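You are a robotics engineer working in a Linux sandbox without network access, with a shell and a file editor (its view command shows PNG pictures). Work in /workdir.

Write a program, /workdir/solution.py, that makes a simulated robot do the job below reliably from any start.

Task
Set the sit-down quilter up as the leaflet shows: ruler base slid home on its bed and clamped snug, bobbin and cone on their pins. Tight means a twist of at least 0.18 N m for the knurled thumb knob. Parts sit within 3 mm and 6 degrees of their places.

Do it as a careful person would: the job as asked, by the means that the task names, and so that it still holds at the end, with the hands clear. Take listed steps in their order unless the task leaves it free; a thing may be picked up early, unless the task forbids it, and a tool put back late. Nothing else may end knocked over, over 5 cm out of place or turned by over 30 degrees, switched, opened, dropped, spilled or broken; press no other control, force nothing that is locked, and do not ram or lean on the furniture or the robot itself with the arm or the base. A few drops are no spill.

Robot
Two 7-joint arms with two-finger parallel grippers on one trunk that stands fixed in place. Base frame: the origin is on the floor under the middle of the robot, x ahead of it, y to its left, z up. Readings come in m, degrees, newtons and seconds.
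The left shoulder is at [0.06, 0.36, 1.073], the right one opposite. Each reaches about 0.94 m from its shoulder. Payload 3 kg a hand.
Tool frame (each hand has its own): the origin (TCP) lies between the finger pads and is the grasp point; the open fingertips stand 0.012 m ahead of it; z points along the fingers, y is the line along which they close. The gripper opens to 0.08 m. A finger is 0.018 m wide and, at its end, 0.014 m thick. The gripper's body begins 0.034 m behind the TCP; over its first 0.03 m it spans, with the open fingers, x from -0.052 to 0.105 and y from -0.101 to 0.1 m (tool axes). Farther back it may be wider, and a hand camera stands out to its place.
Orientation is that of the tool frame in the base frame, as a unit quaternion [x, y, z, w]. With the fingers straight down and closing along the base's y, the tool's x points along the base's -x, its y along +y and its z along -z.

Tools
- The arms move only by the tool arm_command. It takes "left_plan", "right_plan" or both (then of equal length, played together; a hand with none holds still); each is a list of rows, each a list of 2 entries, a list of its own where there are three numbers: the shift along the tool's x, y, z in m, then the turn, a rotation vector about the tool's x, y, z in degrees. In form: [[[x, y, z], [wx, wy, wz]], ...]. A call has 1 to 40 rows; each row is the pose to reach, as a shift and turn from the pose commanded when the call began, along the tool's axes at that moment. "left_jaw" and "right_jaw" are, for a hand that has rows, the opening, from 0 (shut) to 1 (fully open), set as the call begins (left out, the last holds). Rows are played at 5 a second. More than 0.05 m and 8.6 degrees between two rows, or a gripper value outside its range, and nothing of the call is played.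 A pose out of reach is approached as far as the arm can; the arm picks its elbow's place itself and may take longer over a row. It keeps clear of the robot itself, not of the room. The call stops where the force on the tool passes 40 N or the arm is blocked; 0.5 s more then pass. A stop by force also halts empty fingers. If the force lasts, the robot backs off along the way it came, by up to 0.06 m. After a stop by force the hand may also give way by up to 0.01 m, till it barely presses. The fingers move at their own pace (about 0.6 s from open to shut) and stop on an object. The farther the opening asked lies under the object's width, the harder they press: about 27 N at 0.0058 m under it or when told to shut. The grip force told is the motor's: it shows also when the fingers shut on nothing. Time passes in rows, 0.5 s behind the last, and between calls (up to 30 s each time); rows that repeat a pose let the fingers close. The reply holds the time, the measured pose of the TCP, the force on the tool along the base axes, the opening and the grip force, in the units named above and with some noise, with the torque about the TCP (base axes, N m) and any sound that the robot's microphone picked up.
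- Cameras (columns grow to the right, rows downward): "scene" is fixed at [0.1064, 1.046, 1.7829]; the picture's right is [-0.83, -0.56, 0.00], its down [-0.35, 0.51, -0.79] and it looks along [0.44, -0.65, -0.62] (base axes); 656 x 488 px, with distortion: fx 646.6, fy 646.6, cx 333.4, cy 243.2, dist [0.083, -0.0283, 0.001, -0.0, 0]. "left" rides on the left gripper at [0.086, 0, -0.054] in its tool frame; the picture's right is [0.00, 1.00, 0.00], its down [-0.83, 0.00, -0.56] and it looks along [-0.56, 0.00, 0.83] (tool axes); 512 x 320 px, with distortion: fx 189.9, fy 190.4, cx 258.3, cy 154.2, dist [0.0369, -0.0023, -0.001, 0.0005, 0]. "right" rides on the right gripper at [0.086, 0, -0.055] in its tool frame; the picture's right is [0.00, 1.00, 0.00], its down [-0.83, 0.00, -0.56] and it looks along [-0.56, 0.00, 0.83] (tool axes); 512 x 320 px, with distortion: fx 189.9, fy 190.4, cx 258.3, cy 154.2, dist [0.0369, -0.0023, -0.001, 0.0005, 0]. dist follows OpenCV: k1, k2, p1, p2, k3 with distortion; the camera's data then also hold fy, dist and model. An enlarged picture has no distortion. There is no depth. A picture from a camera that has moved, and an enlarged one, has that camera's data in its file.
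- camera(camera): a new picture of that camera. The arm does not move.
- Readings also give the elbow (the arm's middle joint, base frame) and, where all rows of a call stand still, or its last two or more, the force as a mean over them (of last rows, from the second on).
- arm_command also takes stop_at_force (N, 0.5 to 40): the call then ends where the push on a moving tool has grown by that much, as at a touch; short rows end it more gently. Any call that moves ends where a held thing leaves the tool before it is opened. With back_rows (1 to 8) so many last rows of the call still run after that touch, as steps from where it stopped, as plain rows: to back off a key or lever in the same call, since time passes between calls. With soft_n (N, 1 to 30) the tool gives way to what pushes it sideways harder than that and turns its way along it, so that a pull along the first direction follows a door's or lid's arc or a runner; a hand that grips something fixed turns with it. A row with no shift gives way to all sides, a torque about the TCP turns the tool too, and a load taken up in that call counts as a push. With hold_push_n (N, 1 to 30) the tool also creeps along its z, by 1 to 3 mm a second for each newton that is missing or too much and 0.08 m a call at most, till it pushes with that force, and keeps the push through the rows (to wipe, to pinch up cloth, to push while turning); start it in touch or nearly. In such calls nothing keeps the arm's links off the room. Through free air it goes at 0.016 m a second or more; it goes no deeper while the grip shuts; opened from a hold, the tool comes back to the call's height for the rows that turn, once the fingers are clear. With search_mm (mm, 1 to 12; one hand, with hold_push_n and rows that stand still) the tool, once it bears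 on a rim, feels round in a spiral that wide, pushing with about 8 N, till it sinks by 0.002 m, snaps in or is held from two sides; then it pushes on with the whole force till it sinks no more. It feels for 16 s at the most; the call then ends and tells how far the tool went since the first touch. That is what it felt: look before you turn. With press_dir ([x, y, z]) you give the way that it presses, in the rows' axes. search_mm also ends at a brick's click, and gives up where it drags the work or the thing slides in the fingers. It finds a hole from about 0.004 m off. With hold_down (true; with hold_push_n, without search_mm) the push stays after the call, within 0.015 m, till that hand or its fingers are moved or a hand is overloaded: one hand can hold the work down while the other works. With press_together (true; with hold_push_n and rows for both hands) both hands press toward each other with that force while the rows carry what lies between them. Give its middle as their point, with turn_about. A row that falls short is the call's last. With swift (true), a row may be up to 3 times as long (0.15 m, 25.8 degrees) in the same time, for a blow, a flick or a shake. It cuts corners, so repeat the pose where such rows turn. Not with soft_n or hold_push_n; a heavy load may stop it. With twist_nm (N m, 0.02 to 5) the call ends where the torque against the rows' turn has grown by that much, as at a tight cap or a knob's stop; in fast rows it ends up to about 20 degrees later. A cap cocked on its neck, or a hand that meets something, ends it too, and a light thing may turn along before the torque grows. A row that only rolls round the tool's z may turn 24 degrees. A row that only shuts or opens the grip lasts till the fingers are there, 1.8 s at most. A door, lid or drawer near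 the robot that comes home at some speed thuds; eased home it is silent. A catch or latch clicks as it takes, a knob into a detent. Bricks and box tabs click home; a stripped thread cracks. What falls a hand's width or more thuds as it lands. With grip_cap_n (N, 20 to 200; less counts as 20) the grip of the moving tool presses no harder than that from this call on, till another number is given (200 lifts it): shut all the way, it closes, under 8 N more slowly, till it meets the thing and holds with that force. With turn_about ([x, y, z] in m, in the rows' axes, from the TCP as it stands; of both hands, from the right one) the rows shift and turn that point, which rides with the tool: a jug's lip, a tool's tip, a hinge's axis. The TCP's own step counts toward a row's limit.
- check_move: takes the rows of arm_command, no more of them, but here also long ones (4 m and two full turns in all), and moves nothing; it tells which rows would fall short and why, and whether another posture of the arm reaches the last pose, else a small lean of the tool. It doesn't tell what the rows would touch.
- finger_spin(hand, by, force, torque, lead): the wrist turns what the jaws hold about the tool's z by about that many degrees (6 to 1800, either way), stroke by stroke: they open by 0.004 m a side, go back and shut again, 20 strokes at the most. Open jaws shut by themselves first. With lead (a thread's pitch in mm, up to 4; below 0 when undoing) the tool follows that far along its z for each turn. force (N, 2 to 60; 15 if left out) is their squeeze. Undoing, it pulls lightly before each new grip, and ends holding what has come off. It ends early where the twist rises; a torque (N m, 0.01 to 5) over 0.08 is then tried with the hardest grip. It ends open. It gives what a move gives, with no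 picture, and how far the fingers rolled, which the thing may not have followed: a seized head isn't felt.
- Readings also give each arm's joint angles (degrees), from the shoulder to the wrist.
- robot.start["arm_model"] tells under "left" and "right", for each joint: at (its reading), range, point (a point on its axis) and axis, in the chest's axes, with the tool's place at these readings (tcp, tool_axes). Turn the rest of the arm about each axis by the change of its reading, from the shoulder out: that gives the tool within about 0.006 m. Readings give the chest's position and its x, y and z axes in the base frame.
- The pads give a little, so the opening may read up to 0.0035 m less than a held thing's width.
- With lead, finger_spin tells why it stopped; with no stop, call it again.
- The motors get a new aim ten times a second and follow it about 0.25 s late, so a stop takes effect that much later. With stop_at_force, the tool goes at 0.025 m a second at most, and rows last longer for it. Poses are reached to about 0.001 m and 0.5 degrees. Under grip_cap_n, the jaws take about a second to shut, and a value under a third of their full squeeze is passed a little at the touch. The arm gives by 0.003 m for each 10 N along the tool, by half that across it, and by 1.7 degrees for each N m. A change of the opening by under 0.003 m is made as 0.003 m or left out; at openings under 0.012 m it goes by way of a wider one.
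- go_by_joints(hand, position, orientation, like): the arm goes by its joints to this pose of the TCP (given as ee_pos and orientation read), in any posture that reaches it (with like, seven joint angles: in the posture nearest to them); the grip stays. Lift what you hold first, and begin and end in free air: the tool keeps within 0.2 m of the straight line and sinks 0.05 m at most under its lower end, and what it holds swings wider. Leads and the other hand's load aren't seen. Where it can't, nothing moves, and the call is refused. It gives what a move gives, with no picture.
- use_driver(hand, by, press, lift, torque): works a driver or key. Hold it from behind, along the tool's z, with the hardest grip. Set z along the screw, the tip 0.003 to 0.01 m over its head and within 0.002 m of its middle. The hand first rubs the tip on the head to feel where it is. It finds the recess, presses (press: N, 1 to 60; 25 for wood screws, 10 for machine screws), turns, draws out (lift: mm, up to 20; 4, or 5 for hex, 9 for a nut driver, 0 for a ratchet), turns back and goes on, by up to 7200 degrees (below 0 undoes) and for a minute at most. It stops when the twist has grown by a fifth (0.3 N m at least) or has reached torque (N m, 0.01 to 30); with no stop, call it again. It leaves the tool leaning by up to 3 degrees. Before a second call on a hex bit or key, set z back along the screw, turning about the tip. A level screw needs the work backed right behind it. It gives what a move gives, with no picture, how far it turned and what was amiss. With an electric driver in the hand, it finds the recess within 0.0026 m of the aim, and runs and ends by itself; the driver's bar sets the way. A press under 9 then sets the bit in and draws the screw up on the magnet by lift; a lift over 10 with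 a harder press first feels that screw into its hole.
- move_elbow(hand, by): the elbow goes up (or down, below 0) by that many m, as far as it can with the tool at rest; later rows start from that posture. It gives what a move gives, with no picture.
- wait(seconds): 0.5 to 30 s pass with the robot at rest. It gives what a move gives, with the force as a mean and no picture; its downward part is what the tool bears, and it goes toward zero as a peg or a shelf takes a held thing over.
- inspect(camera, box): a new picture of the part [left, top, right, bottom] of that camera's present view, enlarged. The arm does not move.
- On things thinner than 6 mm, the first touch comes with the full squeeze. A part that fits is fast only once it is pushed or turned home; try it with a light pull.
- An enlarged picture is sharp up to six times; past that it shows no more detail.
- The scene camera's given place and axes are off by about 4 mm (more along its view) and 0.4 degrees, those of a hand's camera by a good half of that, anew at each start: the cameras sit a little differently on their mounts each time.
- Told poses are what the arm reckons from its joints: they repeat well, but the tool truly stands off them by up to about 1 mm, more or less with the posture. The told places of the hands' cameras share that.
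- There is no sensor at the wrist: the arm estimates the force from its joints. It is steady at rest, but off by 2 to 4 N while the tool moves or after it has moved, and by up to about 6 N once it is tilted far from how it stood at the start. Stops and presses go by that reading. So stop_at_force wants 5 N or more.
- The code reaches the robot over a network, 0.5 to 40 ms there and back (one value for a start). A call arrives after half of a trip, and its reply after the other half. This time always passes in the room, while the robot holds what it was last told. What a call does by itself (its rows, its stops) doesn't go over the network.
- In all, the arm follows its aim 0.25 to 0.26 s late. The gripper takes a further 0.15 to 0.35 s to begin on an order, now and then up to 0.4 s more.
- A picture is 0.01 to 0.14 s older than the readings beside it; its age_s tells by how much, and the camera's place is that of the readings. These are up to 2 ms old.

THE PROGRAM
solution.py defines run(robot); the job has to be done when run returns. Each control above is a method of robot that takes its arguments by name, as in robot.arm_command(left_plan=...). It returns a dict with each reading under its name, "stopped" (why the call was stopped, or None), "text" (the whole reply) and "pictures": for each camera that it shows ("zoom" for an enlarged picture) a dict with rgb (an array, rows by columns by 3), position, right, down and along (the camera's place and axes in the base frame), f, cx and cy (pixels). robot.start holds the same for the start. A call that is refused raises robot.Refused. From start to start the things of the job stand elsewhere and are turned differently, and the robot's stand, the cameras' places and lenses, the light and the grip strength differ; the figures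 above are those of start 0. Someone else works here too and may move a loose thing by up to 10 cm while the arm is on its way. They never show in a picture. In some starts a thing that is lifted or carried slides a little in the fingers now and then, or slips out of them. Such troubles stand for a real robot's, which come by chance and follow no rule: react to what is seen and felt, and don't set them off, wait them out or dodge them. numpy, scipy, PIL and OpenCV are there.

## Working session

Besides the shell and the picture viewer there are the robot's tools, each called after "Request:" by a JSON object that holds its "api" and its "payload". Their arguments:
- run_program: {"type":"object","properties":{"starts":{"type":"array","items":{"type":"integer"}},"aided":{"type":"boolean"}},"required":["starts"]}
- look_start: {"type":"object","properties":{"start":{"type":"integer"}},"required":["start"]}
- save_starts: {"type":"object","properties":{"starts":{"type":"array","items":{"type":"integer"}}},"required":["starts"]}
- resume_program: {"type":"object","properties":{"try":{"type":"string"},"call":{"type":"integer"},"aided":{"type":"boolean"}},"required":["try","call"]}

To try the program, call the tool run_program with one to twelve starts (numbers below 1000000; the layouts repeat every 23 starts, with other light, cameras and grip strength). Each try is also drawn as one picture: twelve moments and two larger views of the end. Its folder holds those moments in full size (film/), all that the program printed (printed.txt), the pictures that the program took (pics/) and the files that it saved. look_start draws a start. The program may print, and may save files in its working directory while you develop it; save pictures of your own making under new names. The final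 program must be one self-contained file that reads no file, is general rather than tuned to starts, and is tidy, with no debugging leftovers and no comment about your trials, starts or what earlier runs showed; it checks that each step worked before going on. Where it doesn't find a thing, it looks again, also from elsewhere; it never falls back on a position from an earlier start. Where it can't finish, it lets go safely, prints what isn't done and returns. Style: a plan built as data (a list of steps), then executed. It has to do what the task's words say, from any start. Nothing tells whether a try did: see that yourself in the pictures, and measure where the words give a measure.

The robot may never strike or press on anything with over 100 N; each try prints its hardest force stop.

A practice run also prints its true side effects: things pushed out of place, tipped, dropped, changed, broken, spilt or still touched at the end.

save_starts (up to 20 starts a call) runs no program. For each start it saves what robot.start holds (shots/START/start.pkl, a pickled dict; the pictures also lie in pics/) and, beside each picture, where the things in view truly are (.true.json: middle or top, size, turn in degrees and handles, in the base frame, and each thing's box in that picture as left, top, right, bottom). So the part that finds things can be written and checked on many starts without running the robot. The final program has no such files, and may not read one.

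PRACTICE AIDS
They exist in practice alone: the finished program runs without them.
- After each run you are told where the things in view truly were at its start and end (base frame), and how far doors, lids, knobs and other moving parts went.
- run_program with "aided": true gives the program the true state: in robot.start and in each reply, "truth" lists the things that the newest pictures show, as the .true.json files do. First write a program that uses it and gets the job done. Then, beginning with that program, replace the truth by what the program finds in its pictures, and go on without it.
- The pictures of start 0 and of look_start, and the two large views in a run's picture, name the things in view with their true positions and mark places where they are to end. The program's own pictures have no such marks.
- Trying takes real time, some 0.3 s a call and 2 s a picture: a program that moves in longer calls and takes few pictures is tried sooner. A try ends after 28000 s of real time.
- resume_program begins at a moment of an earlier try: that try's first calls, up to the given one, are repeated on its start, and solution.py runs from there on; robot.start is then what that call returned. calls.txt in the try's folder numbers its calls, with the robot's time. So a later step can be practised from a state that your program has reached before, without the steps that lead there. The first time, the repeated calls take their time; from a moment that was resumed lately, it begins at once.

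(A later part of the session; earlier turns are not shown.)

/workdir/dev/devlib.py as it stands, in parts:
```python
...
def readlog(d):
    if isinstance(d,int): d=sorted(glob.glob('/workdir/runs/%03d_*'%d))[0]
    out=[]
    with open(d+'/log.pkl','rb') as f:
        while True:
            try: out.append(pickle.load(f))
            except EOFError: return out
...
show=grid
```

```bash
cd /workdir; cat dev/c_vis.py dev/d_model.py
```

```text
# ---------------------------------------------------------------- shapes

class Block:
    """A box, or with corner = its half width a cylinder: for clearances and lines of sight."""

    def __init__(self, low, high, corner=0.0, pose=np.eye(4)):
        low, high = np.minimum(low, high), np.maximum(low, high)
        self.pose, self.half, self.corner = pose @ shift(*(low + high) / 2), (high - low) / 2, corner

    def at(self, pose):
        return Block(-self.half, self.half, self.corner, pose @ self.pose)

    def distance(self, points):
        over = np.abs(apply(inv(self.pose), points)) - self.half
        flat = over[..., :2] + self.corner
        side = norm(np.maximum(flat, 0), axis=-1) + np.minimum(flat.max(-1), 0) - self.corner
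        both = np.stack([side, over[..., 2]], -1)
        return norm(np.maximum(both, 0), axis=-1) + np.minimum(both.max(-1), 0)

    def hides(self, eye, points):
        start = apply(inv(self.pose), eye)
        way = apply(inv(self.pose), points) - start + 1e-12
        a, b = (-self.half - start) / way, (self.half - start) / way
        enter, leave = np.minimum(a, b).max(-1), np.maximum(a, b).min(-1)
        return (enter < leave) & (leave > 0) & (enter < 1)


def post(radius, bottom, top, pose=np.eye(4)):
    return Block((-radius, -radius, bottom), (radius, radius, top), radius, pose)


def prism(corners, bottom, top):
    """A solid between two rings of points; the corners go counter-clockwise."""
    return np.array([[(x, y, z) for x, y in corners] for z in (bottom, top)])


def round_solid(radius, bottom, top, top_radius=None, at=(0, 0)):
    angles = np.linspace(0, 2 * np.pi, 48, endpoint=False)
    ring = np.c_[np.cos(angles), np.sin(angles)]
    return np.array([np.c_[ring * r + at, np.full(48, z)]
                     for r, z in ((radius, bottom), (top_radius or radius, top))])


def rounded(corners, radii):
    """The outline with its right-angled corners rounded off."""
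    corners, outline = np.array(corners, float), []
    for i, radius in enumerate(np.broadcast_to(radii, len(corners))):
        back, on = unit(corners[i - 1] - corners[i]), unit(corners[(i + 1) % len(corners)] - corners[i])
        angles = np.linspace(0, np.pi / 2, 7 if radius else 1)
        outline += [corners[i] + radius * (back * (1 - np.sin(a)) + on * (1 - np.cos(a))) for a in angles]
    return outline


def rectangle(x0, y0, x1, y1):
    return [(x0, y0), (x1, y0), (x1, y1), (x0, y1)]


# ---------------------------------------------------------------- pictures

class View:
    """An undistorted picture with the pose of its camera."""

    def __init__(self, picture, pose, hiders=()):
        self.rgb = np.asarray(picture["rgb"], np.float32)
        self.f, self.centre = picture["f"], vec(picture["cx"], picture["cy"])
        self.pose, self.eye, self.hiders = pose, pose[:3, 3], list(hiders)
        self.size = vec(*self.rgb.shape[1::-1])
        self.cache = {}

    def depth(self, points):
        return (points - self.eye) @ self.pose[:3, 2]

    def project(self, points):
        local = (points - self.eye) @ self.pose[:3, :3]
        return self.f * local[..., :2] / np.maximum(local[..., 2:], 1e-3) + self.centre

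    def rays(self, pixels):
        flat = (np.asarray(pixels, float) - self.centre) / self.f
        return np.concatenate([flat, np.ones(flat.shape[:-1] + (1,))], -1) @ self.pose[:3, :3].T

    def at_height(self, pixels, z):
        rays = self.rays(pixels)
        return self.eye + rays * (z - self.eye[2]) / np.minimum(rays[..., 2:], -1e-3)

    def shows(self, points, hiders=(), border=3):
        pixels = self.project(points)
        seen = np.all((pixels > border) & (pixels < self.size - 1 - border), -1)
        for block in self.hiders + list(hiders):
            seen &= ~block.hides(self.eye, points)
        return seen

    def layer(self, tint, blur):
        """The picture, or one tint of it, smoothed."""
        key = tint, round(max(blur, 0.7), 1)
        if key not in self.cache:
            smooth = cv2.GaussianBlur(self.rgb, (0, 0), key[1])
            self.cache[key] = smooth if tint is None else tint(*np.moveaxis(smooth + 6, -1, 0))
        return self.cache[key]

    def sample(self, tint, blur, pixels):
        pixels = np.asarray(pixels, np.float32)
        return cv2.remap(self.layer(tint, blur), pixels[..., 0], pixels[..., 1], cv2.INTER_LINEAR,
                         borderMode=cv2.BORDER_REPLICATE)


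def dark(r, g, b):
    return -0.3 * np.log(r + g + b)


def bright(r, g, b):
    return -dark(r, g, b)


def cream(r, g, b):
    return 4 * ((r + g) / 2 - b) / (r + g + b) + 0.5 * bright(r, g, b)


def blue(r, g, b):
    return (b - r) / (r + g + b)


def yellow(r, g, b):
    return (3 * g - r - 2 * b) / (r + g + b) / 2


def brassy(r, g, b):
    return (r - b) / (r + g + b)


def purple(r, g, b):
    return (r + b - 2 * g) / (r + g + b)


class Outline:
    """The silhouette of some solids. The tint is stronger within it; None is any contrast."""

    def __init__(self, solids, tint, hiders=(), keep=None):
        self.solids, self.tint, self.hiders, self.keep = solids, tint, hiders, keep

    def edges(self, pose, view, spacing):
        """Points of the outline (the thing's frame) and its outward normals in the picture."""
        eye = apply(inv(pose), view.eye)
        mask = np.zeros(view.rgb.shape[:2], np.uint8)
        starts, ends = [], []
        for low, high in self.solids:
            low_next, high_next = np.roll(low, -1, 0), np.roll(high, -1, 0)
            up = np.cross(low, low_next).sum(0)
            side = np.sum(np.cross(low_next - low, high - low) * (eye - low), 1) > 0
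            for a, b, contour in ((low, low_next, side != (up @ (eye - low[0]) < 0)),
                                  (high, high_next, side != (up @ (eye - high[0]) > 0)),
                                  (low, high, side != np.roll(side, 1))):
                starts.append(a[contour])
                ends.append(b[contour])
            for face in [low, high, *np.stack([low, low_next, high_next, high], 1)]:
                corners = np.clip(view.project(apply(pose, face)), -4000, 4000)
                cv2.fillPoly(mask, [np.round(corners * 8).astype(np.int32)], 1, shift=3)
        points, normals = sample_lines(np.vstack(starts), np.vstack(ends), pose, view, spacing)
        pixels = view.project(apply(pose, points))
        ahead, behind = (ndimage.map_coordinates(mask, (pixels + way * normals).T[::-1], order=0).astype(int)
                         for way in (2, -2))
        keep = (ahead != behind) & (self.keep(points) if self.keep else True)
        return points[keep], (normals * (behind - ahead)[:, None])[keep]


class Lines:
    """Straight edges, each as its two ends and a direction that leads away from the tint."""

    def __init__(self, lines, tint, hiders=()):
        self.lines, self.tint, self.hiders = np.array(lines, float), tint, hiders

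    def edges(self, pose, view, spacing):
        found = []
        for start, end, outward in self.lines:
            points, normals = sample_lines(start[None], end[None], pose, view, spacing)
            away = view.project(apply(pose, points + 1e-4 * outward)) - view.project(apply(pose, points))
            found.append((points, normals * np.sign(np.sum(away * normals, 1))[:, None]))
        return tuple(np.vstack(part) for part in zip(*found))


def sample_lines(starts, ends, pose, view, spacing):
    way = view.project(apply(pose, ends)) - view.project(apply(pose, starts)) + 1e-9
    total = np.r_[0, np.cumsum(np.minimum(norm(way, axis=1), 1500))]
    along = np.interp(np.arange(spacing / 2, total[-1], spacing), total, np.arange(len(total)))
    line = along.astype(int)
    points = starts[line] + (ends - starts)[line] * (along - line)[:, None]
    return points, unit(way[line])[:, ::-1] * (1, -1)


def visible_edges(feature, pose, view, spacing, hiders):
    points, normals = feature.edges(pose, view, spacing)
    seen = view.shows(apply(pose, points), [block.at(pose) for block in feature.hiders] + list(hiders))
    return points[seen], normals[seen]


def find_edges(view, tint, pixels, normals, reach):
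    """For each point, how far along its normal an edge lies (pixels), and how clear it is (0 to 1)."""
    step = max(reach / 8, 0.5)
    offsets = np.arange(-round(reach / step) - 2, round(reach / step) + 3) * step
    across = normals[:, None, ::-1] * (1, -1) * max(1.5, step)
    line = pixels[:, None] + offsets[:, None] * normals[:, None]
    colour = sum(view.sample(None, step, line + k * across) for k in (-1, 0, 1)) / 3
    contrast = norm(colour[:, 2:] - colour[:, :-2], axis=-1) / (colour[:, 1:-1].mean(-1) + 40) / 4
    slope = contrast
    if tint is not None:
        level = sum(view.sample(tint, step, line + k * across) for k in (-1, 0, 1)) / 3
        slope = np.maximum(level[:, :-2] - level[:, 2:], 0)
    peak = (slope[:, 1:-1] >= slope[:, :-2]) & (slope[:, 1:-1] >= slope[:, 2:])
    best = np.argmax(peak * slope[:, 1:-1] * np.exp(-0.7 * (offsets[2:-2] / reach) ** 2), 1) + 1
    rows = np.arange(len(pixels))
    clear = np.clip(peak[rows, best - 1] * slope[rows, best] / (0.02 * min(step, 1)), 0, 1)
    if step <= 0.5:
        near = np.clip(best[:, None] + np.arange(-2, 3), 1, slope.shape[1] - 2)
        best, slope = near[rows, np.argmax(contrast[rows[:, None], near], 1)], contrast
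    before, at, after = (slope[rows, best + k] for k in (-1, 0, 1))
    fraction = np.clip(0.5 * (after - before) / np.maximum(2 * at - before - after, 1e-9), -0.5, 0.5)
    return offsets[best + 1] + fraction * step, clear


def fit(features, pose, views, freedom, reach=0.004, hiders=()):
    """Refines a pose on the edges in the views.

    freedom is how far it may be off: three lengths and three angles, in its own axes.
    Returns the pose and the share of its outline that the pictures bear out.
    """
    prior = 1 / np.maximum(np.r_[freedom[:3], np.radians(freedom[3:])], 1e-7) ** 2
    first, share = pose, 0.0
    for scale in (1, 1, 0.6, 0.35, 0.2, 0, 0):
        slopes, errors, weights, widths = [], [], [], []
        for view, feature in itertools.product(views, features):
            points, normals = visible_edges(feature, pose, view, 4, hiders)
            if not len(points):
                continue
            world = apply(pose, points)
            width = max(2.5, scale * reach * view.f / np.median(view.depth(world)))
            pixels = view.project(world)
            error, clear = find_edges(view, feature.tint, pixels, normals, width)
            local = np.c_[normals, -np.sum(normals * (pixels - view.centre), 1) / view.f]
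            pull = (local * view.f / view.depth(world)[:, None]) @ view.pose[:3, :3].T @ pose[:3, :3]
            slopes.append(np.c_[pull, np.cross(points, pull)])
            errors.append(error)
            weights.append(clear)
            widths.append(np.full(len(error), width))
        if sum(map(len, errors)) < 12:
            return first, 0.0
        slopes, errors, weights, widths = map(np.concatenate, (slopes, errors, weights, widths))
        off = np.r_[apply(inv(first), pose[:3, 3]), np.radians(rotation_to(first, pose))]
        change = np.zeros(6)
        for tolerance in (1.0, 0.5, 0.3, 0.25):
            weight = weights / (1 + ((errors - slopes @ change) / (tolerance * widths)) ** 2) ** 2 / widths ** 2
            change = np.linalg.solve(slopes.T * weight @ slopes + np.diag(prior),
                                     slopes.T @ (weight * errors) - prior * off)
        pose = pose @ shift(*change[:3]) @ turn(change[3:], np.degrees(1))
        share = np.mean(weights * (np.abs(errors - slopes @ change) < 1.3))
    return pose, share


def scan(features, views, rests, offsets, width, hiders=()):
    """The best of the rest poses shifted by any of the offsets, as (score, pose)."""
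    best = 0.0, rests[0]
    for rest in rests:
        total, count = np.zeros(len(offsets)), 0
        for view, feature in itertools.product(views, features):
            span = width * view.f / norm(rests[0][:3, 3] - view.eye)
            points, normals = feature.edges(rest, view, 1.5 * span)
            world = apply(rest, points)
            seen = np.ones(len(points), bool)
            for block in [block.at(rest) for block in feature.hiders] + list(hiders):
                seen &= ~block.hides(view.eye, world)
            if not seen.any():
                continue
            pixels = view.project(world[seen] + offsets[:, None])
            inner, outer = (view.sample(feature.tint, span / 2, pixels + way * normals[seen])
                            for way in (-span, span))
            step = norm(inner - outer, axis=-1) / 600 if feature.tint is None else inner - outer
            inside = np.all((pixels > 0) & (pixels < view.size), -1)
            total, count = total + (np.tanh(step / 0.06) * inside).sum(1), count + seen.sum()
        if count and total.max() / count > best[0]:
            best = total.max() / count, moved(rest, offsets[total.argmax()])
    return best


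def grid(*ranges):
    """All combinations of (first, last, step) along x, y and z."""
    return np.array(list(itertools.product(*(np.arange(a, b + 1e-9, step) for a, b, step in ranges))))


def camera_pose(picture):
    return frame(Rotation.from_matrix(np.c_[picture["right"], picture["down"], picture["along"]]).as_matrix(),
                 picture["position"])


# ---------------------------------------------------------------- what the things look like

TABLE = 0.74

# The machine: origin on the table under the middle of the bed's free end, x to the back, y off that end.
BED_TOP, BED_HALF = 0.142, 0.038
BOBBIN_PIN, CONE_PIN = vec(-0.15, -0.272, 0.032), vec(-0.15, -0.36, 0.022)
MACHINE_BLOCKS = [
    Block((-0.056, -0.405, 0), (0.056, -0.094, 0.02)),
    Block((-0.203, -0.405, 0), (-0.056, -0.237, 0.018)),
    Block((-BED_HALF, -0.28, 0.09), (BED_HALF, 0, BED_TOP + 0.005)),
    Block((-0.046, -0.375, 0), (0.046, -0.272, 0.275)),
    Block((-0.033, -0.39, 0.235), (0.033, -0.09, 0.32)),
    Block((-0.036, -0.1, 0.21), (0.036, -0.025, 0.32)),
    Block((-0.05, -0.15, 0.26), (0, -0.115, 0.3)),
    Block((-0.012, -0.075, 0.15), (0.012, -0.05, 0.21)),
    post(0.01, -0.014, 0.018, shift(*BOBBIN_PIN)),
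    post(0.007, 0, 0.07, shift(*CONE_PIN)),
]
```

```bash
cd /workdir; cat dev/e_move.py dev/logrob.py dev/devlib.py dev/e6.py
```

```text
# ---------------------------------------------------------------- moving

NOMINAL_MOUNT = aimed((0.0856, 0, -0.0546), vec(-0.5621, 0, 0.8271), Y)
PADS = Lines([line for s in (-1, 1) for line in (
    [(0.0088, s * 0.04884, -0.005), (0.0088, s * 0.04884, 0.005), (0, s, 0)],
    [(0.006, s * 0.04734, -0.0068), (-0.008, s * 0.04734, -0.0068), (0, s, 0)],
    [(0.0078, s * 0.0405, 0.0094), (0.0078, s * 0.047, 0.0094), (0, 0, 1)],
    [(-0.0088, s * 0.0415, -0.00612), (-0.0088, s * 0.047, -0.00612), (0, 0, -1)])], dark)
WIDE_OPEN = 0.08


class Trouble(Exception):
    """A step did not work out."""


class Room:
    """The blocks that the arms must keep clear of, by the name of their thing."""

    def __init__(self):
        self.things = {"stand": [Block((-0.3, -0.6, 0), (0.21, 0.6, TABLE))]
                       + [post(0.09, TABLE, 0.9, shift(0.05, y)) for y in (-0.36, 0.36)],
                       "table": [Block((0.45, -2, TABLE - 0.04), (1.3, 2, TABLE))]}

    def blocks(self, skip=()):
        return [block for name, blocks in self.things.items() if name not in skip for block in blocks]

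    def clearance(self, centres, radii, skip=()):
        """The least distance of balls (..., k, 3) from the things."""
        least = np.full(centres.shape[:-2], 1.0)
        low, high = (end(centres.reshape(-1, 3), 0) for end in (np.min, np.max))
        for block in self.blocks(skip):
            if block.distance((low + high) / 2) - norm(high - low) / 2 < 0.15:
                least = np.minimum(least, (block.distance(centres) - radii).min(-1))
        return least


class Hand:
    """One arm with its gripper and camera."""

    def __init__(self, robot, side, room, readings):
        self.robot, self.side, self.room, self.readings = robot, side, room, readings
        self.kin = Kinematics(robot.start, side)
        self.lens = robot.start["pictures"][side]
        self.mount, self.tool_error = NOMINAL_MOUNT, np.eye(4)
        self.aim = self.pose
        self.load = np.zeros((0, 4))
        self.other = None
        self.random = np.random.default_rng(0)

    # Readings

    def read(self, name):
        return np.array(self.readings[f"{self.side}_{name}"], float)

    @property
    def pose(self):
        told = frame(Rotation.from_quat(self.read("orientation")).as_matrix(), self.read("ee_pos"))
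        return told @ self.tool_error

    @property
    def joints(self):
        return self.read("joint angles")

    @property
    def gap(self):
        return float(self.read("finger_gap"))

    def call(self, control, **arguments):
        try:
            reply = getattr(self.robot, control)(**arguments)
        except self.robot.Refused as refusal:
            raise Trouble(f"{control} was refused: {refusal}") from refusal
        self.readings.update(reply)
        return reply

    # Looking

    def look(self, point, radius):
        """An enlarged view of the surroundings of a point."""
        local = apply(inv(self.pose @ self.mount), point)
        middle = self.lens["f"] * local[:2] / max(local[2], 0.02) + (self.lens["cx"], self.lens["cy"])
        size = vec(*self.lens["rgb"].shape[1::-1])
        half = np.clip(self.lens["f"] * radius / max(local[2], 0.02) / size[1], 1 / 12, 0.499) * size
        middle = np.clip(middle, half, size - 1 - half)
        box = [int(round(edge)) for edge in np.r_[middle - half, middle + half]]
        picture = self.call("inspect", camera=self.side, box=box)["pictures"]["zoom"]
        tool = camera_pose(picture) @ inv(NOMINAL_MOUNT)
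        view = View(picture, tool @ self.mount, [block.at(tool) for block in self.finger_blocks()])
        view.tool = tool
        return view

    def finger_blocks(self):
        y = self.gap / 2
        return [Block((-0.05, -0.102, -0.1), (0.021, 0.102, -0.033))] + [
            Block((-wide, s * (y + inner), back), (wide, s * (y + outer), front))
            for s in (-1, 1) for wide, inner, outer, back, front in
            ((0.0098, -0.001, 0.0155, -0.008, 0.0115), (0.0112, 0.005, 0.027, -0.035, -0.006))]

    def calibrate(self):
        """Finds how the camera sits on its mount, from the open fingers' pads."""
        views = [self.look(apply(self.pose, (0, s * 0.046, 0.001)), 0.018) for s in (-1, 1)]
        tool = views[0].tool
        _, seen = scan([PADS], views, [tool], grid(*[(-0.0078, 0.0078, 0.0006)] * 3), 0.0005)
        about_camera = Lines([[*apply(inv(NOMINAL_MOUNT), line[:2]), line[2] @ NOMINAL_MOUNT[:3, :3]]
                              for line in PADS.lines], dark)
        for view in views:
            view.hiders = []
        seen, share = fit([about_camera], seen @ NOMINAL_MOUNT, views, vec(0.002, 0.002, 0.002, 0.1, 0.1, 0.1), 0.0008)
        if share > 0.6:
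            self.mount = NOMINAL_MOUNT @ inv(seen) @ tool @ NOMINAL_MOUNT
        return share > 0.6

    # Straight moves

    def send(self, poses, opening=None, **options):
        """Plays poses as rows; tells why the call was stopped, if it was."""
        start = self.aim @ inv(self.tool_error)
        goals = [pose @ inv(self.tool_error) for pose in poses]
        options[f"{self.side}_plan"] = [[apply(inv(start), goal[:3, 3]).tolist(), rotation_to(start, goal).tolist()]
                                        for goal in goals]
        if opening is not None:
            options[f"{self.side}_jaw"] = float(np.clip(opening / WIDE_OPEN, 0, 1))
        stopped = self.call("arm_command", **options)["stopped"]
        distance, degrees = apart(self.pose, poses[-1])
        followed = not stopped and distance < 0.004 and degrees < 2 and not {"hold_push_n", "soft_n"} & set(options)
        self.aim = poses[-1] if followed else self.pose
        return stopped

    def slide(self, *goals, step=0.03, degrees=7.0, rest=2, opening=None, **options):
        """Goes straight through the goals; tells why it stopped short, if it did."""
        poses = [pose for a, b in zip((self.aim,) + goals, goals) for pose in between(a, b, step, degrees)]
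        poses += poses[-1:] * rest
        for first in range(0, len(poses), 40):
            stopped = self.send(poses[first:first + 40], opening if first == 0 else None, **options)
            if stopped:
                return stopped
        return None

    def go(self, *goals, **options):
        """Goes straight through free air to the last goal."""
        stopped = self.slide(*goals, **options)
        if stopped or apart(self.pose, goals[-1])[0] > 0.006:
            raise Trouble(f"the {self.side} hand did not get through ({stopped or 'out of reach'})")

    def settle(self, goal):
        """Takes out what is left between the tool and the goal."""
        for _ in range(2):
            distance, degrees = apart(self.pose, goal)
            if distance > 0.0003 or degrees > 0.25:
                self.aim = self.pose
                self.go(goal, step=0.005, degrees=2)

    def fingers(self, opening):
        self.send([self.aim] * 5, opening)

    # Planning

    def hand_room(self, poses, opening, skip=()):
        balls = hand_balls(opening, self.kin.outward)
        poses = np.asarray(poses)
        centres = np.einsum("...ij,kj->...ki", poses[..., :3, :3], balls[:, :3]) + poses[..., None, :3, 3]
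        return self.room.clearance(centres, balls[:, 3], skip)

    def body(self, joints):
        """Balls of the arm and a few round the hand, as centres and radii."""
        tool = self.kin.tool(joints)
        rough = np.array([(0, -0.06, -0.06, 0.06), (0, 0.06, -0.06, 0.06), (0.07, 0, -0.06, 0.04), (0, 0, -0.13, 0.06)])
        centres = np.einsum("nij,kj->nki", tool[:, :3, :3], rough[:, :3]) + tool[:, None, :3, 3]
        return np.concatenate([self.kin.balls(joints), centres], 1), np.r_[ARM_BALLS[:, 4], rough[:, 3]]

    def arm_room(self, joints, with_other=True):
        """The clearance of the links from the room, of the hand from its shoulder, and between the arms."""
        centres, radii = self.body(joints)
        least = self.room.clearance(centres[:, 3:len(ARM_BALLS)], radii[3:len(ARM_BALLS)])
        own = norm(centres[:, 9:, None] - np.concatenate(
            [centres[:, :2], np.tile(self.kin.shoulder[:3, 3], (len(centres), 1, 1))], 1)[:, None], axis=-1)
        least = np.minimum(least, (own - radii[9:, None] - 0.09).min((1, 2)))
        if with_other:
            others, other_radii = self.other.body(self.other.joints)
            gaps = norm(centres[:, :, None] - others[0], axis=-1) - radii[:, None] - other_radii
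            least = np.minimum(least, gaps.min((1, 2)) - 0.03)
        return least

    def rate(self, starts, path, with_other=False):
        """How well (1 is ample, 0 is not at all) the path can be followed from each starting posture."""
        poses = [path[0]] + [pose for a, b in zip(path, path[1:]) for pose in between(a, b, 0.03, 8)]
        passed = self.kin.follow(starts, poses)
        flat = passed.reshape(-1, 7)
        good = np.minimum(self.kin.margin(flat) / 15, self.arm_room(flat, with_other) / 0.03)
        good = good.reshape(passed.shape[:2]).min(1)
        jump = np.abs(np.diff(passed, axis=1, prepend=passed[:, :1])).max((1, 2))
        missed = norm(self.kin.tool(passed[:, -1])[:, :3, 3] - path[-1][:3, 3], axis=1) > 0.002
        return np.where(missed, -1, np.minimum(np.minimum(good, 2 - jump / 15), 1))

    def posture_for(self, path):
        """The best starting posture for a path, as (rating, joints)."""
        starts = self.kin.solutions(path[0], 4.0)
        if len(starts):
            starts = starts[self.arm_room(starts, False) > 0]
        if not len(starts):
            return -1.0, None
        rating = self.rate(starts, path)
        best = np.argmax(rating - norm(starts - self.joints, axis=1) / 1200)
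        return rating[best], starts[best]

    def free(self, a, b, needed):
        """Whether the straight way in joint space keeps the needed clearance."""
        joints = np.linspace(a, b, int(np.abs(b - a).max() / 3) + 2)
        return self.transit_room(joints).min() >= needed

    def transit_room(self, joints):
        tool = self.kin.tool(joints)
        least = np.minimum(self.arm_room(joints), self.hand_room(tool, self.gap))
        if len(self.load):
            centres = np.einsum("nij,kj->nki", tool[:, :3, :3], self.load[:, :3]) + tool[:, None, :3, 3]
            least = np.minimum(least, self.room.clearance(centres, self.load[:, 3]))
        return least

    def route(self, goal):
        """Postures that lead clear of everything to the goal posture (two trees grown toward each other)."""
        start = self.joints
        needed = min(0.035, 0.85 * self.transit_room(np.array([start, goal])).min() - 0.002)
        if self.free(start, goal, needed):
            return [start, goal]
        trees = [[[start]], [[goal]]]
        for turn_number in range(1500):
            spread = 25 + turn_number / 4
            target = np.clip(start + self.random.random() * (goal - start) + spread * self.random.normal(size=7),
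                             self.kin.low + 8, self.kin.high - 8)
            grown, facing = trees[turn_number % 2], trees[1 - turn_number % 2]
            branch = min(grown, key=lambda way: norm(way[-1] - target))
            target = branch[-1] + (target - branch[-1]) * min(1, 45 / norm(target - branch[-1]))
            if not self.free(branch[-1], target, needed):
                continue
            grown.append(branch + [target])
            meeting = min(facing, key=lambda way: norm(way[-1] - target))
            if self.free(target, meeting[-1], needed):
                way = (grown[-1] + meeting[::-1])[::1 if turn_number % 2 == 0 else -1]
                short = [way.pop(0)]
                while way:
                    last = next((i for i in range(len(way) - 1, 0, -1) if self.free(short[-1], way[i], needed)), 0)
                    short.append(way[last])
                    way = way[last + 1:]
                return short
        raise Trouble(f"the {self.side} arm finds no clear way")

    def swing(self, goal):
        """Goes by the joints to a posture, in hops that are short enough to keep to the checked way."""
        way = self.route(goal)
        for a, b in zip(way, way[1:]):
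            for joints in np.linspace(a, b, int(np.abs(b - a).max() / 40) + 2)[1:]:
                pose = self.kin.tool(joints)[0]
                stopped = self.call("go_by_joints", hand=self.side, position=pose[:3, 3].tolist(),
                                    orientation=Rotation.from_matrix(pose[:3, :3]).as_quat().tolist(),
                                    like=joints.tolist())["stopped"]
                self.aim = self.pose
                if stopped:
                    raise Trouble(f"the {self.side} arm was stopped on its way ({stopped})")

    def travel(self, path, opening=None):
        """Brings the tool to the start of a path, in a posture that can follow all of it."""
        rating, posture = self.posture_for(path)
        if rating <= 0:
            raise Trouble(f"the {self.side} arm cannot reach")
        way = between(self.pose, path[0], 0.02, 6)
        passed = self.kin.follow(self.joints, way)[0]
        room = self.transit_room(np.vstack([self.joints, passed]))
        direct = (room.min() >= min(0.03, 0.85 * min(room[0], room[-1]) - 0.002)
                  and self.rate(self.joints, [self.pose, path[0]], True)[0] > min(0.3, self.rate(self.joints, [self.pose], True)[0] - 0.05)
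                  and self.rate(passed[-1], path)[0] >= min(0.7, rating - 0.1))
        if not direct:
            self.swing(posture)
        self.go(path[0], opening=opening)


# ---- development harness
import pickle as _pk
class _Log:
    def __init__(s,robot):
        s._r=robot; s.start=robot.start; s.Refused=robot.Refused; s._f=open('log.pkl','wb'); _pk.dump(('start',{},robot.start),s._f); s._f.flush(); s.n=0
    def __getattr__(s,name):
        fn=getattr(s._r,name)
        def call(**k):
            s.n+=1
            try: r=fn(**k)
            except s.Refused as e:
                print(f'[{s.n}] {name} REFUSED {e}'); raise
            _pk.dump((name,k,dict(r)),s._f); s._f.flush()
            if name not in('inspect','camera','check_move'):
                for h in ('left','right'):
                    if h+'_plan' in k or k.get('hand')==h or name=='wait':
                        o={a:(round(b,3) if isinstance(b,float) else b) for a,b in k.items() if not a.endswith('_plan') and a not in('position','orientation','like','hand','press_dir')}
                        print(f"[{s.n}] {name[:3]} {h[0]}{len(k.get(h+'_plan',[]))} t{r['t']:.0f} {r[h+'_ee_pos']} F{r.get(h+'_mean force',r[h+'_force'])} M{r[h+'_wrist_torque']} g{r[h+'_finger_gap']}/{r[h+'_grasp_force']} q{[round(x) for x in r[h+'_joint angles']]} {o or ''} {'STOP '+str(r['stopped']) if r['stopped'] else ''}".replace(', ',','))
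                extra=[l for l in r['text'].split('\n') if not l.startswith(('t:','left_','right_','chest')) and 'joints allow a turn' not in l]
                if extra: print('      ',extra)
            return r
        return call
_run=run
def run(robot):
    np.set_printoptions(precision=4,suppress=True,linewidth=160)
    import contextlib,traceback,time
    t0=time.process_time()
    with open('trace.txt','w',buffering=1) as f, contextlib.redirect_stdout(f):
        try: _run(_Log(robot))
        except Exception: traceback.print_exc(file=f)
    print('cpu %.0f'%(time.process_time()-t0), open('trace.txt').read().strip().split('\n')[-1][:200])
import pickle,glob,numpy as np
def readlog(d):
    if isinstance(d,int): d=sorted(glob.glob('/workdir/runs/%03d_*'%d))[0]
    out=[]
    with open(d+'/log.pkl','rb') as f:
        while True:
            try: out.append(pickle.load(f))
            except EOFError: return out
def grid(ims,cols,name='a'):
    from PIL import Image
    h=max(i.shape[0] for i in ims); w=max(i.shape[1] for i in ims)
    M=np.zeros((h*((len(ims)+cols-1)//cols),w*cols,3),np.uint8)
    for k,i in enumerate(ims): M[h*(k//cols):h*(k//cols)+i.shape[0],w*(k%cols):w*(k%cols)+i.shape[1]]=i if i.ndim==3 else i[...,None]
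    Image.fromarray(M).save('/workdir/pics/%s.png'%name)
np.set_printoptions(precision=4,suppress=True,linewidth=160)
import cv2
def draw(G,view,features,pose,hiders=(),k=1,im=None):
    im=cv2.resize(view.rgb.astype(np.uint8),None,fx=k,fy=k,interpolation=cv2.INTER_CUBIC) if im is None else im
    for f in features:
        p,n=G['visible_edges'](f,pose,view,4,hiders)
        for u in (view.project(G['apply'](pose,p))+0.5)*k-0.5:
            im[int(round(u[1])),int(round(u[0]))]=(255,0,0)
            if k>1: im[int(round(u[1]))+1,int(round(u[0]))]=(255,0,0)
    return im
def toolpose(G,r,h): return G['frame'](G['Rotation'].from_quat(r[h+'_orientation']).as_matrix(),r[h+'_ee_pos'])

show=grid
def mk(robot):
    room=Room(); rd=dict(robot.start); L=Hand(robot,'left',room,rd); R=Hand(robot,'right',room,rd); L.other=R; R.other=L
    return room,L,R
def viewpose(point,az,el,dist,roll=0):
    d=turn(Z,az)[:3,:3]@vec(np.cos(np.radians(el)),0,-np.sin(np.radians(el)))
    return aimed(point-dist*d,d,turn(Z,az)[:3,:3]@Y)@turn(Z,roll)@inv(NOMINAL_MOUNT)
def run(robot):
    room,L,R=mk(robot)
    M=on_plane(0.8305,0.207,TABLE,-0.4)
    room.things['machine']=[b.at(M) for b in MACHINE_BLOCKS]
    room.things['leaflet']=[Block((0.95,0.1,TABLE),(1.3,0.6,1.05))]
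    room.things['x']=[Block((0.66,0.36,TABLE),(0.87,0.62,0.83)),post(0.03,TABLE,0.84,shift(0.682,-0.239)),post(0.02,TABLE,0.8,shift(0.704,0.149))]
    print(L.calibrate(),R.calibrate(),L.mount,R.mount)
    c=vec(0.649,0.255,0.761)
    R.travel([aimed((0.42,-0.42,1.15),-Z,-X)])
    for az,el,roll in [(0,56,0),(60,56,0),(120,56,0),(180,56,0),(-60,56,0),(0,85,0),(0,35,0),(0,60,180),(30,75,120),(-40,40,0)]:
        try: L.travel([viewpose(c,az,el,0.2,roll)]); L.look(c,0.05); print('pose',L.pose.tolist())
        except Trouble as e: print(e)
    for c,r,az,el,d,roll in [((0,-0.05,0.14),0.06,0,35,0.25,0),((0,-0.05,0.14),0.06,-45,35,0.25,0),((0,-0.05,0.14),0.06,-80,30,0.25,0),((0,-0.1,0.16),0.2,-70,25,0.35,0),((0,-0.1,0.16),0.2,0,20,0.35,0),((0,-0.15,0.2),0.2,0,60,0.35,0)]:
        c=apply(M,c)
        try: L.travel([viewpose(c,az,el,d,roll)]); L.look(c,r)
        except Trouble as e: print(e)
    L.travel([aimed((0.42,0.45,1.15),-Z,-X)])
    for c,r,az,el,d,roll in [((0,-0.32,0.15),0.2,70,40,0.35,0),((0,-0.32,0.15),0.2,0,25,0.35,0),((-0.13,-0.32,0.02),0.11,0,80,0.25,0),((-0.13,-0.32,0.02),0.11,60,50,0.25,0),((-0.13,-0.32,0.02),0.11,-60,50,0.25,0),((-0.15,-0.44,0.05),0.07,20,20,0.22,0)]:
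        c=apply(M,c)
        try: R.travel([viewpose(c,az,el,d,roll)]); R.look(c,r)
        except Trouble as e: print(e)
```

```bash
cd /workdir; cat runs/008_start0/trace.txt | cut -c1-220 | head -120; ls runs/008_start0 runs/008_start0/pics; cat dev/lib0.py; nproc
```

```text
True True [[ 0.0002 -0.8271 -0.5621  0.0842]
 [ 1.      0.0003  0.      0.0013]
 [ 0.0001 -0.5621  0.8271 -0.053 ]
 [ 0.      0.      0.      1.    ]] [[-0.0005 -0.827  -0.5621  0.0848]
 [ 1.     -0.0009  0.0005  0.0021]
 [-0.0009 -0.5621  0.827  -0.0554]
 [ 0.      0.      0.      1.    ]]
[5] arm r12 t4 [0.4199,-0.4204,1.15] F[0.4,0.24,-1.84] M[-0.03,0.05,0.0] g0.0801/0.0 q[6,-36,-12,140,-7,75,-2]  
[6] arm l13 t7 [0.6228,0.2551,0.8718] F[0.84,-0.18,-0.5] M[-0.04,0.06,0.09] g0.0801/0.0 q[4,21,6,123,-4,36,13]  
pose [[-1.0, 0.0, 0.0, 0.6228], [0.0, 1.0, 0.0, 0.2551], [0.0, 0.0, -1.0, 0.8718], [0.0, 0.0, 0.0, 1.0]]
[8] arm l11 t10 [0.636,0.2327,0.8715] F[0.45,0.24,-0.48] M[-0.17,0.15,0.09] g0.0801/0.1 q[16,23,-3,119,2,38,71]  
pose [[-0.49997849907546027, -0.866037239601303, 0.0010000430018490796, 0.636], [-0.866037239601303, 0.49997649898945656, -0.001732074479202606, 0.2327], [0.0010000430018490796, -0.001732074479202606, -0.9999979999139964
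[10] go_ l0 t11 [0.6253,0.2586,0.8184] F[0.1,0.1,0.5] M[-0.01,0.03,0.19] g0.0801/0.2 q[41,35,-32,114,27,47,86]  
[11] go_ l0 t13 [0.6628,0.2318,0.8718] F[-0.4,1.3,-1.9] M[-0.16,-0.04,0.18] g0.0801/0.0 q[66,48,-61,109,52,56,100]  
[12] arm l3 t14 [0.6616,0.2321,0.872] F[-0.6,0.09,-1.55] M[-0.04,0.0,0.17] g0.0801/0.0 q[67,48,-61,110,52,55,100]  
pose [[0.4984649843601238, -0.866887719575171, 0.006192012324082613, 0.6616], [-0.8668997079823813, -0.49848096890307075, -0.001272769232152509, 0.2321], [0.004189948319974586, -0.004733422780171575, -0.9999800193213165,
[14] go_ l0 t16 [0.6727,0.2521,0.8724] F[0.5,1.3,0.4] M[-0.13,0.12,0.1] g0.0801/0.0 q[59,44,-54,109,46,51,61]  
[15] go_ l0 t17 [0.6866,0.2699,0.8804] F[0.6,0.6,-0.4] M[-0.08,0.12,0.2] g0.0801/0.0 q[52,39,-47,109,38,47,23]  
[16] go_ l0 t19 [0.7023,0.2859,0.8972] F[-0.6,-1.3,-0.5] M[0.05,0.13,0.21] g0.0801/0.0 q[45,35,-41,108,32,44,-17]  
[17] go_ l0 t20 [0.7209,0.3011,0.9226] F[1.2,0.1,-0.7] M[-0.03,-0.08,0.14] g0.0801/0.0 q[38,31,-35,107,26,40,-56]  
[18] go_ l0 t22 [0.7403,0.3155,0.9566] F[1.3,0.3,-0.4] M[-0.2,0.02,0.13] g0.0801/0.1 q[34,28,-33,107,23,37,-97]  
[19] go_ l0 t24 [0.758,0.3319,1.0] F[1.1,-0.6,-0.7] M[-0.03,-0.05,0.08] g0.0801/0.2 q[26,24,-25,106,15,33,-136]  
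[20] go_ l0 t25 [0.675,0.2551,0.8718] F[0.3,1.0,0.2] M[-0.05,-0.02,0.24] g0.0801/0.0 q[18,28,-9,111,7,41,-175]  
[21] arm l3 t26 [0.6752,0.2551,0.8724] F[0.25,0.69,0.0] M[-0.05,-0.03,0.19] g0.0801/0.0 q[18,28,-9,111,6,41,-175]  
pose [[0.9999800001999981, -0.001999980000199998, 0.0059999400005999945, 0.6752], [-0.001999980000199998, -0.9999980000199999, -5.999940000599995e-06, 0.2551], [0.0059999400005999945, -5.999940000599995e-06, -0.999982000
[23] arm l20 t31 [0.6361,0.2782,0.872] F[0.81,0.21,-0.14] M[0.08,0.15,0.29] g0.0801/0.0 q[39,26,-31,120,20,40,-66]  
pose [[-0.4999649988099596, 0.866035445205137, -0.004196142668850741, 0.6361], [0.866023444797123, 0.4999809993539781, 0.004732160893470378, 0.2782], [0.0061962106711628195, -0.0012680431134658578, -0.999979999319977, 0.
[25] arm l12 t34 [0.6799,0.2548,0.871] F[-0.07,1.04,-1.72] M[0.11,0.14,0.25] g0.0801/0.0 q[32,52,-35,76,27,91,-6]  
pose [[-0.8718669365089851, 0.001012909592814347, -0.4897417881257369, 0.6799], [-0.001012909592814347, 0.9999919928095429, 0.0038714765859742045, 0.2548], [0.4897417881257369, 0.0038714765859742045, -0.8718589293185279,
[27] arm l10 t36 [0.585,0.2554,0.8555] F[1.14,-1.3,-0.24] M[0.17,0.06,0.04] g0.0801/0.0 q[50,22,-31,139,45,4,-22]  
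pose [[-0.9352408058273481, 0.001247175616917218, 0.35400999939040295, 0.585], [0.002686224405667854, 0.9999900066056339, 0.003573637825397413, 0.2554], [-0.3540020046749099, 0.004293162219772731, -0.9352348097907285, 0.
[29] go_ l0 t38 [0.5318,0.0436,0.837] F[0.7,0.4,-1.5] M[-0.06,0.15,0.13] g0.0801/0.0 q[59,26,-23,128,23,22,8]  
[30] go_ l0 t40 [0.5182,0.1041,0.8167] F[0.5,0.7,-0.9] M[-0.04,-0.03,0.1] g0.0801/0.0 q[50,24,-18,131,-16,28,6]  
[31] go_ l0 t41 [0.5161,0.1723,0.809] F[-0.5,-0.9,-0.7] M[0.03,-0.07,-0.02] g0.0801/0.1 q[43,22,-16,135,-52,32,3]  
[32] go_ l0 t43 [0.5296,0.2294,0.8129] F[0.8,-1.4,-1.1] M[-0.04,-0.04,0.32] g0.0801/0.1 q[37,21,-13,138,-88,38,1]  
[33] go_ l0 t44 [0.5503,0.2589,0.8236] F[0.7,-0.2,-2.5] M[0.05,-0.28,0.09] g0.0801/0.1 q[30,20,-10,142,-125,43,-1]  
[34] go_ l0 t46 [0.5611,0.2553,0.833] F[1.2,-0.3,-1.8] M[-0.31,-0.28,0.01] g0.0801/0.1 q[25,19,-9,145,-162,47,-3]  
[35] arm l3 t47 [0.5611,0.2551,0.8341] F[0.6,-0.73,-2.17] M[-0.28,-0.35,0.0] g0.0801/0.1 q[25,18,-9,145,-162,47,-3]  
pose [[0.43820080899595487, 0.0016959915200423995, 0.8988755056224716, 0.5611], [0.0016959915200423995, -0.9999980000099997, 0.0010599947000264997, 0.2551], [0.8988755056224716, 0.0010599947000264997, -0.4382028089859549
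[37] arm l15 t50 [0.625,0.2013,0.8592] F[0.67,0.59,-0.65] M[0.02,0.21,0.13] g0.0801/0.0 q[25,31,1,111,-51,61,-25]  
pose [[-0.13928215214440912, 0.9737817833664133, 0.17985972444588358, 0.625], [0.7469423407108919, -0.01593440748669295, 0.6646978518931601, 0.2013], [0.6501366177561106, 0.2269253909146694, -0.725139466041443, 0.8592], 
[39] arm l13 t54 [0.6056,0.2909,0.8606] F[0.06,0.9,0.11] M[-0.05,0.12,0.15] g0.0801/0.1 q[-17,19,24,136,8,13,-44]  
pose [[-0.7351407549424082, 0.643094937665168, 0.2144690457202152, 0.6056], [0.6187914077095265, 0.7657763310755573, -0.17516793230874528, 0.2909], [-0.27688492946993126, 0.003938516712179069, -0.9608950119126122, 0.8606
[41] arm l10 t56 [0.7242,0.157,1.0041] F[1.39,0.22,-1.29] M[-0.13,0.03,0.17] g0.0801/0.1 q[17,20,1,107,-12,32,27]  
[43] go_ l0 t58 [0.6914,0.2342,1.2181] F[1.0,-0.7,-0.6] M[-0.02,0.19,0.1] g0.0801/0.1 q[16,4,0,99,-25,61,1]  
[44] go_ l0 t59 [0.7279,0.2178,1.1016] F[0.9,0.2,0.2] M[-0.14,0.12,0.18] g0.0801/0.1 q[8,14,6,100,-8,50,-21]  
[45] go_ l0 t60 [0.7561,0.2317,1.0032] F[0.7,-0.6,-1.0] M[0.05,-0.04,0.06] g0.0801/0.1 q[-6,25,17,101,9,38,-43]  
[46] arm l3 t61 [0.755,0.2312,1.0023] F[1.15,0.4,-1.42] M[-0.06,-0.02,-0.06] g0.0801/0.1 q[-6,25,17,102,9,38,-43]  
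[48] arm l8 t63 [0.8097,0.2708,0.9926] F[1.04,0.78,-0.53] M[0.05,0.03,0.04] g0.0801/0.1 q[-16,42,25,76,10,59,-82]  
[50] arm l5 t65 [0.7556,0.3096,1.0441] F[0.38,0.49,-1.04] M[-0.12,-0.08,0.13] g0.0801/0.1 q[-26,26,29,96,22,52,-84]  
[52] go_ l0 t66 [0.6643,0.1404,1.2273] F[0.3,0.5,-0.9] M[-0.03,-0.06,0.06] g0.0801/0.1 q[-46,-8,61,113,40,38,-47]  
[53] go_ l0 t68 [0.6018,0.1076,1.0249] F[1.6,-0.7,0.5] M[0.03,0.02,0.2] g0.0801/0.1 q[-68,-42,96,131,59,22,-10]  
[54] arm l3 t69 [0.6028,0.1061,1.0262] F[1.01,0.49,-0.15] M[-0.16,-0.14,0.07] g0.0801/0.0 q[-68,-42,95,130,58,23,-10]  
the left arm cannot reach
[56] arm l16 t73 [0.4208,0.4491,1.1522] F[0.87,0.79,-0.72] M[0.13,0.24,0.1] g0.0801/0.0 q[-57,-42,34,138,22,80,-35]  
[57] arm r15 t76 [0.7697,-0.2739,1.0852] F[0.69,0.06,-0.14] M[-0.08,0.14,0.08] g0.0801/0.0 q[13,27,-12,82,22,67,-75]  
[59] arm r13 t80 [0.6123,-0.1137,1.0349] F[2.42,0.09,-1.22] M[-0.12,0.16,0.09] g0.0801/0.1 q[44,3,-20,130,-31,21,51]  
the right arm cannot reach
[61] arm r12 t83 [0.6627,-0.1727,0.906] F[0.57,-0.38,0.12] M[0.08,0.12,0.07] g0.0801/0.0 q[22,24,-6,112,11,40,-51]  
[63] arm r20 t87 [0.6633,-0.0515,0.9059] F[0.92,-0.32,-1.05] M[-0.21,0.01,-0.04] g0.0801/0.0 q[54,37,-30,96,15,52,80]  
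[65] go_ r0 t89 [0.6986,-0.1691,1.1147] F[1.8,0.4,-1.5] M[-0.26,0.08,-0.06] g0.0801/0.1 q[68,15,-50,107,-18,45,77]  
[66] go_ r0 t90 [0.6946,-0.2996,1.1792] F[2.4,0.6,-1.2] M[-0.34,0.3,-0.07] g0.0801/0.1 q[84,-8,-73,117,-54,39,76]  
[67] go_ r0 t92 [0.6748,-0.3526,1.0678] F[2.3,-0.8,-0.7] M[-0.18,0.27,0.09] g0.0801/0.0 q[94,-28,-91,127,-84,30,71]  
[68] go_ r0 t93 [0.5779,-0.2672,0.8711] F[2.2,-0.6,-0.5] M[-0.01,0.17,0.33] g0.0801/0.1 q[107,-53,-109,138,-118,27,67]  
[69] arm r3 t94 [0.579,-0.2686,0.8708] F[1.96,-0.48,-0.14] M[-0.15,0.32,0.19] g0.0801/0.0 q[107,-53,-109,138,-118,27,67]  
runs/008_start0:
calls.txt
film
film.png
log.pkl
pics
printed.txt
solution.py
trace.txt

runs/008_start0/pics:
000_left.json
000_left.png
000_right.json
000_right.png
000_scene.json
000_scene.png
001_zoom.json
001_zoom.png
002_zoom.json
002_zoom.png
003_zoom.json
003_zoom.png
004_zoom.json
004_zoom.png
008_zoom.json
008_zoom.png
010_zoom.json
010_zoom.png
015_zoom.json
015_zoom.png
026_zoom.json
026_zoom.png
029_zoom.json
029_zoom.png
031_zoom.json
031_zoom.png
034_zoom.json
034_zoom.png
043_zoom.json
043_zoom.png
046_zoom.json
046_zoom.png
048_zoom.json
048_zoom.png
051_zoom.json
051_zoom.png
057_zoom.json
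057_zoom.png
059_zoom.json
059_zoom.png
061_zoom.json
061_zoom.png
066_zoom.json
066_zoom.png
070_zoom.json
070_zoom.png
073_zoom.json
073_zoom.png
075_zoom.json
075_zoom.png
078_zoom.json
078_zoom.png
085_zoom.json
085_zoom.png
import numpy as np, pickle, cv2
from scipy.spatial.transform import Rotation as Rot, Slerp
A=np.array
def unit(v): v=np.asarray(v,float); return v/np.linalg.norm(v)
def T(R=np.eye(3),p=(0,0,0)):
    M=np.eye(4); M[:3,:3]=R; M[:3,3]=p; return M
def rv(v): return Rot.from_rotvec(np.asarray(v,float),degrees=True).as_matrix()
def axes(z,x):
    z=unit(z); x=np.asarray(x,float); x=unit(x-z*(x@z)); return np.c_[x,np.cross(z,x),z]
CAM=T(np.c_[[0,1,0],[-0.8269,0,-0.5624],[-0.5624,0,0.8269]],[0.086,0,-0.054])
class Bot:
    def __init__(s,robot):
        s.r=robot; s.last=robot.start; s.n=0
    def call(s,name,**k):
        r=getattr(s.r,name)(**k); s.n+=1
        if 'left_ee_pos' in r: s.last=r
        return r
    def pose(s,h):
        return T(Rot.from_quat(s.last[h+'_orientation']).as_matrix(),s.last[h+'_ee_pos'])
    def rows(s,h,goals,step=0.04,turn=8):
        P0=s.pose(h); cur=P0; rows=[]
        for G in goals:
            d=G[:3,3]-cur[:3,3]; w=Rot.from_matrix(cur[:3,:3].T@G[:3,:3]).as_rotvec(degrees=True)
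            n=int(max(1,np.ceil(np.linalg.norm(d)/step),np.ceil(np.linalg.norm(w)/turn)))
            for i in range(1,n+1):
                M=np.linalg.inv(P0)@T(cur[:3,:3]@rv(w*i/n),cur[:3,3]+d*i/n)
                rows.append([M[:3,3].tolist(),Rot.from_matrix(M[:3,:3]).as_rotvec(degrees=True).tolist()])
            cur=G
        return rows
    def move(s,h,*goals,step=0.04,turn=8,jaw=None,**k):
        if jaw is not None: k[h+'_jaw']=jaw
        for G in goals:
            while True:
                rows=s.rows(h,[G],step,turn)
                r=s.call('arm_command',**{h+'_plan':rows[:40]},**k)
                if len(rows)<=40 or r['stopped']: break
            s.say(h,G)
        return r
    def say(s,h,G=None):
        r=s.last; P=s.pose(h)
        e='' if G is None else 'err %s %.1f'%(np.round((P[:3,3]-G[:3,3])*1000,1),np.degrees(Rot.from_matrix(P[:3,:3].T@G[:3,:3]).magnitude()))
        print(s.n,h,r['t'],r[h+'_ee_pos'],e,'F',r[h+'_force'],'M',r[h+'_wrist_torque'],'gap',r[h+'_finger_gap'],r[h+'_grasp_force'],'q',r[h+'_joint angles'],'STOP '+str(r['stopped']) if r['stopped'] else '')
    def joints(s,h,G,like=None):
        k={} if like is None else {'like':list(like)}
        r=s.call('go_by_joints',hand=h,position=G[:3,3].tolist(),orientation=Rot.from_matrix(G[:3,:3]).as_quat().tolist(),**k); s.say(h,G); return r
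    def zoom(s,cam,box):
        return s.call('inspect',camera=cam,box=[int(b) for b in box])['pictures']['zoom']
    def pic(s,cam):
        return s.call('camera',camera=cam)['pictures'][cam]
def campose(eye,at,down):
    z=unit(A(at,float)-eye); y=unit(A(down,float)-z*(z@A(down,float)))
    return T(np.c_[np.cross(y,z),y,z],eye)@np.linalg.inv(CAM)
def ray(p,u,v):
    x=(u-p['cx'])/p['f']; y=(v-p['cy'])/p.get('fy',p['f'])
    if 'dist' in p:
        x,y=cv2.undistortPoints(A([[[x,y]]],float),np.eye(3),A(p['dist'],float))[0,0]
    return unit(x*A(p['right'])+y*A(p['down'])+A(p['along']))
def onz(p,u,v,z):
    d=ray(p,u,v); o=A(p['position']); return o+d*(z-o[2])/d[2]
def proj(p,X):
    d=np.atleast_2d(X)-A(p['position']); z=d@A(p['along']); x=d@A(p['right'])/z; y=d@A(p['down'])/z
    if 'dist' in p:
        k1,k2,p1,p2,k3=p['dist']; r=x*x+y*y; g=1+k1*r+k2*r*r+k3*r**3
        x,y=x*g+2*p1*x*y+p2*(r+2*x*x),y*g+p1*(r+2*y*y)+2*p2*x*y
    return np.c_[x*p['f']+p['cx'],y*p.get('fy',p['f'])+p['cy']]
def tri(obs):
    M=np.zeros((3,3)); b=np.zeros(3)
    for p,u,v in obs:
        d=ray(p,u,v); Q=np.eye(3)-np.outer(d,d); M+=Q; b+=Q@A(p['position'])
    return np.linalg.solve(M,b)
def load(f):
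    import json
    from PIL import Image
    p=json.load(open(f+'.json')); p['rgb']=A(Image.open(f+'.png').convert('RGB')); return p
def zoomat(b,h,c,r):
    P=b.pose(h)@CAM; d=np.linalg.inv(P)@np.r_[c,1]
    u=258.3+189.9*d[0]/d[2]; v=154.2+190*d[1]/d[2]; w=190*r/d[2]
    return b.zoom(h,[max(0,u-w*1.6),max(0,v-w),min(511,u+w*1.6),min(319,v+w)])
2
```

View /workdir/start0/pics/000_scene.png

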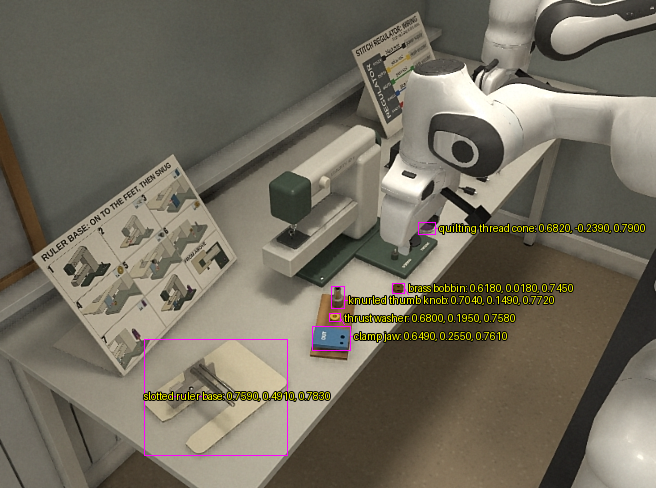

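```bash
cd /workdir/dev; cat > t7.py <<'E'
from devlib import *
L=readlog(8)
z=[(i,r['pictures']['zoom']) for i,(n,k,r) in enumerate(L) if n=='inspect']
print([(i,L[i][1]['camera']) for i,_ in z])
show([p['rgb'] for i,p in z[4:14]],3,'a')
show([p['rgb'] for i,p in z[14:]],3,'b')
E
python3 t7.py
```

```text
[(1, 'left'), (2, 'left'), (3, 'right'), (4, 'right'), (7, 'left'), (9, 'left'), (13, 'left'), (22, 'left'), (24, 'left'), (26, 'left'), (28, 'left'), (36, 'left'), (38, 'left'), (40, 'left'), (42, 'left'), (47, 'left'), (49, 'left'), (51, 'left'), (55, 'left'), (58, 'right'), (60, 'right'), (62, 'right'), (64, 'right'), (70, 'right')]
```

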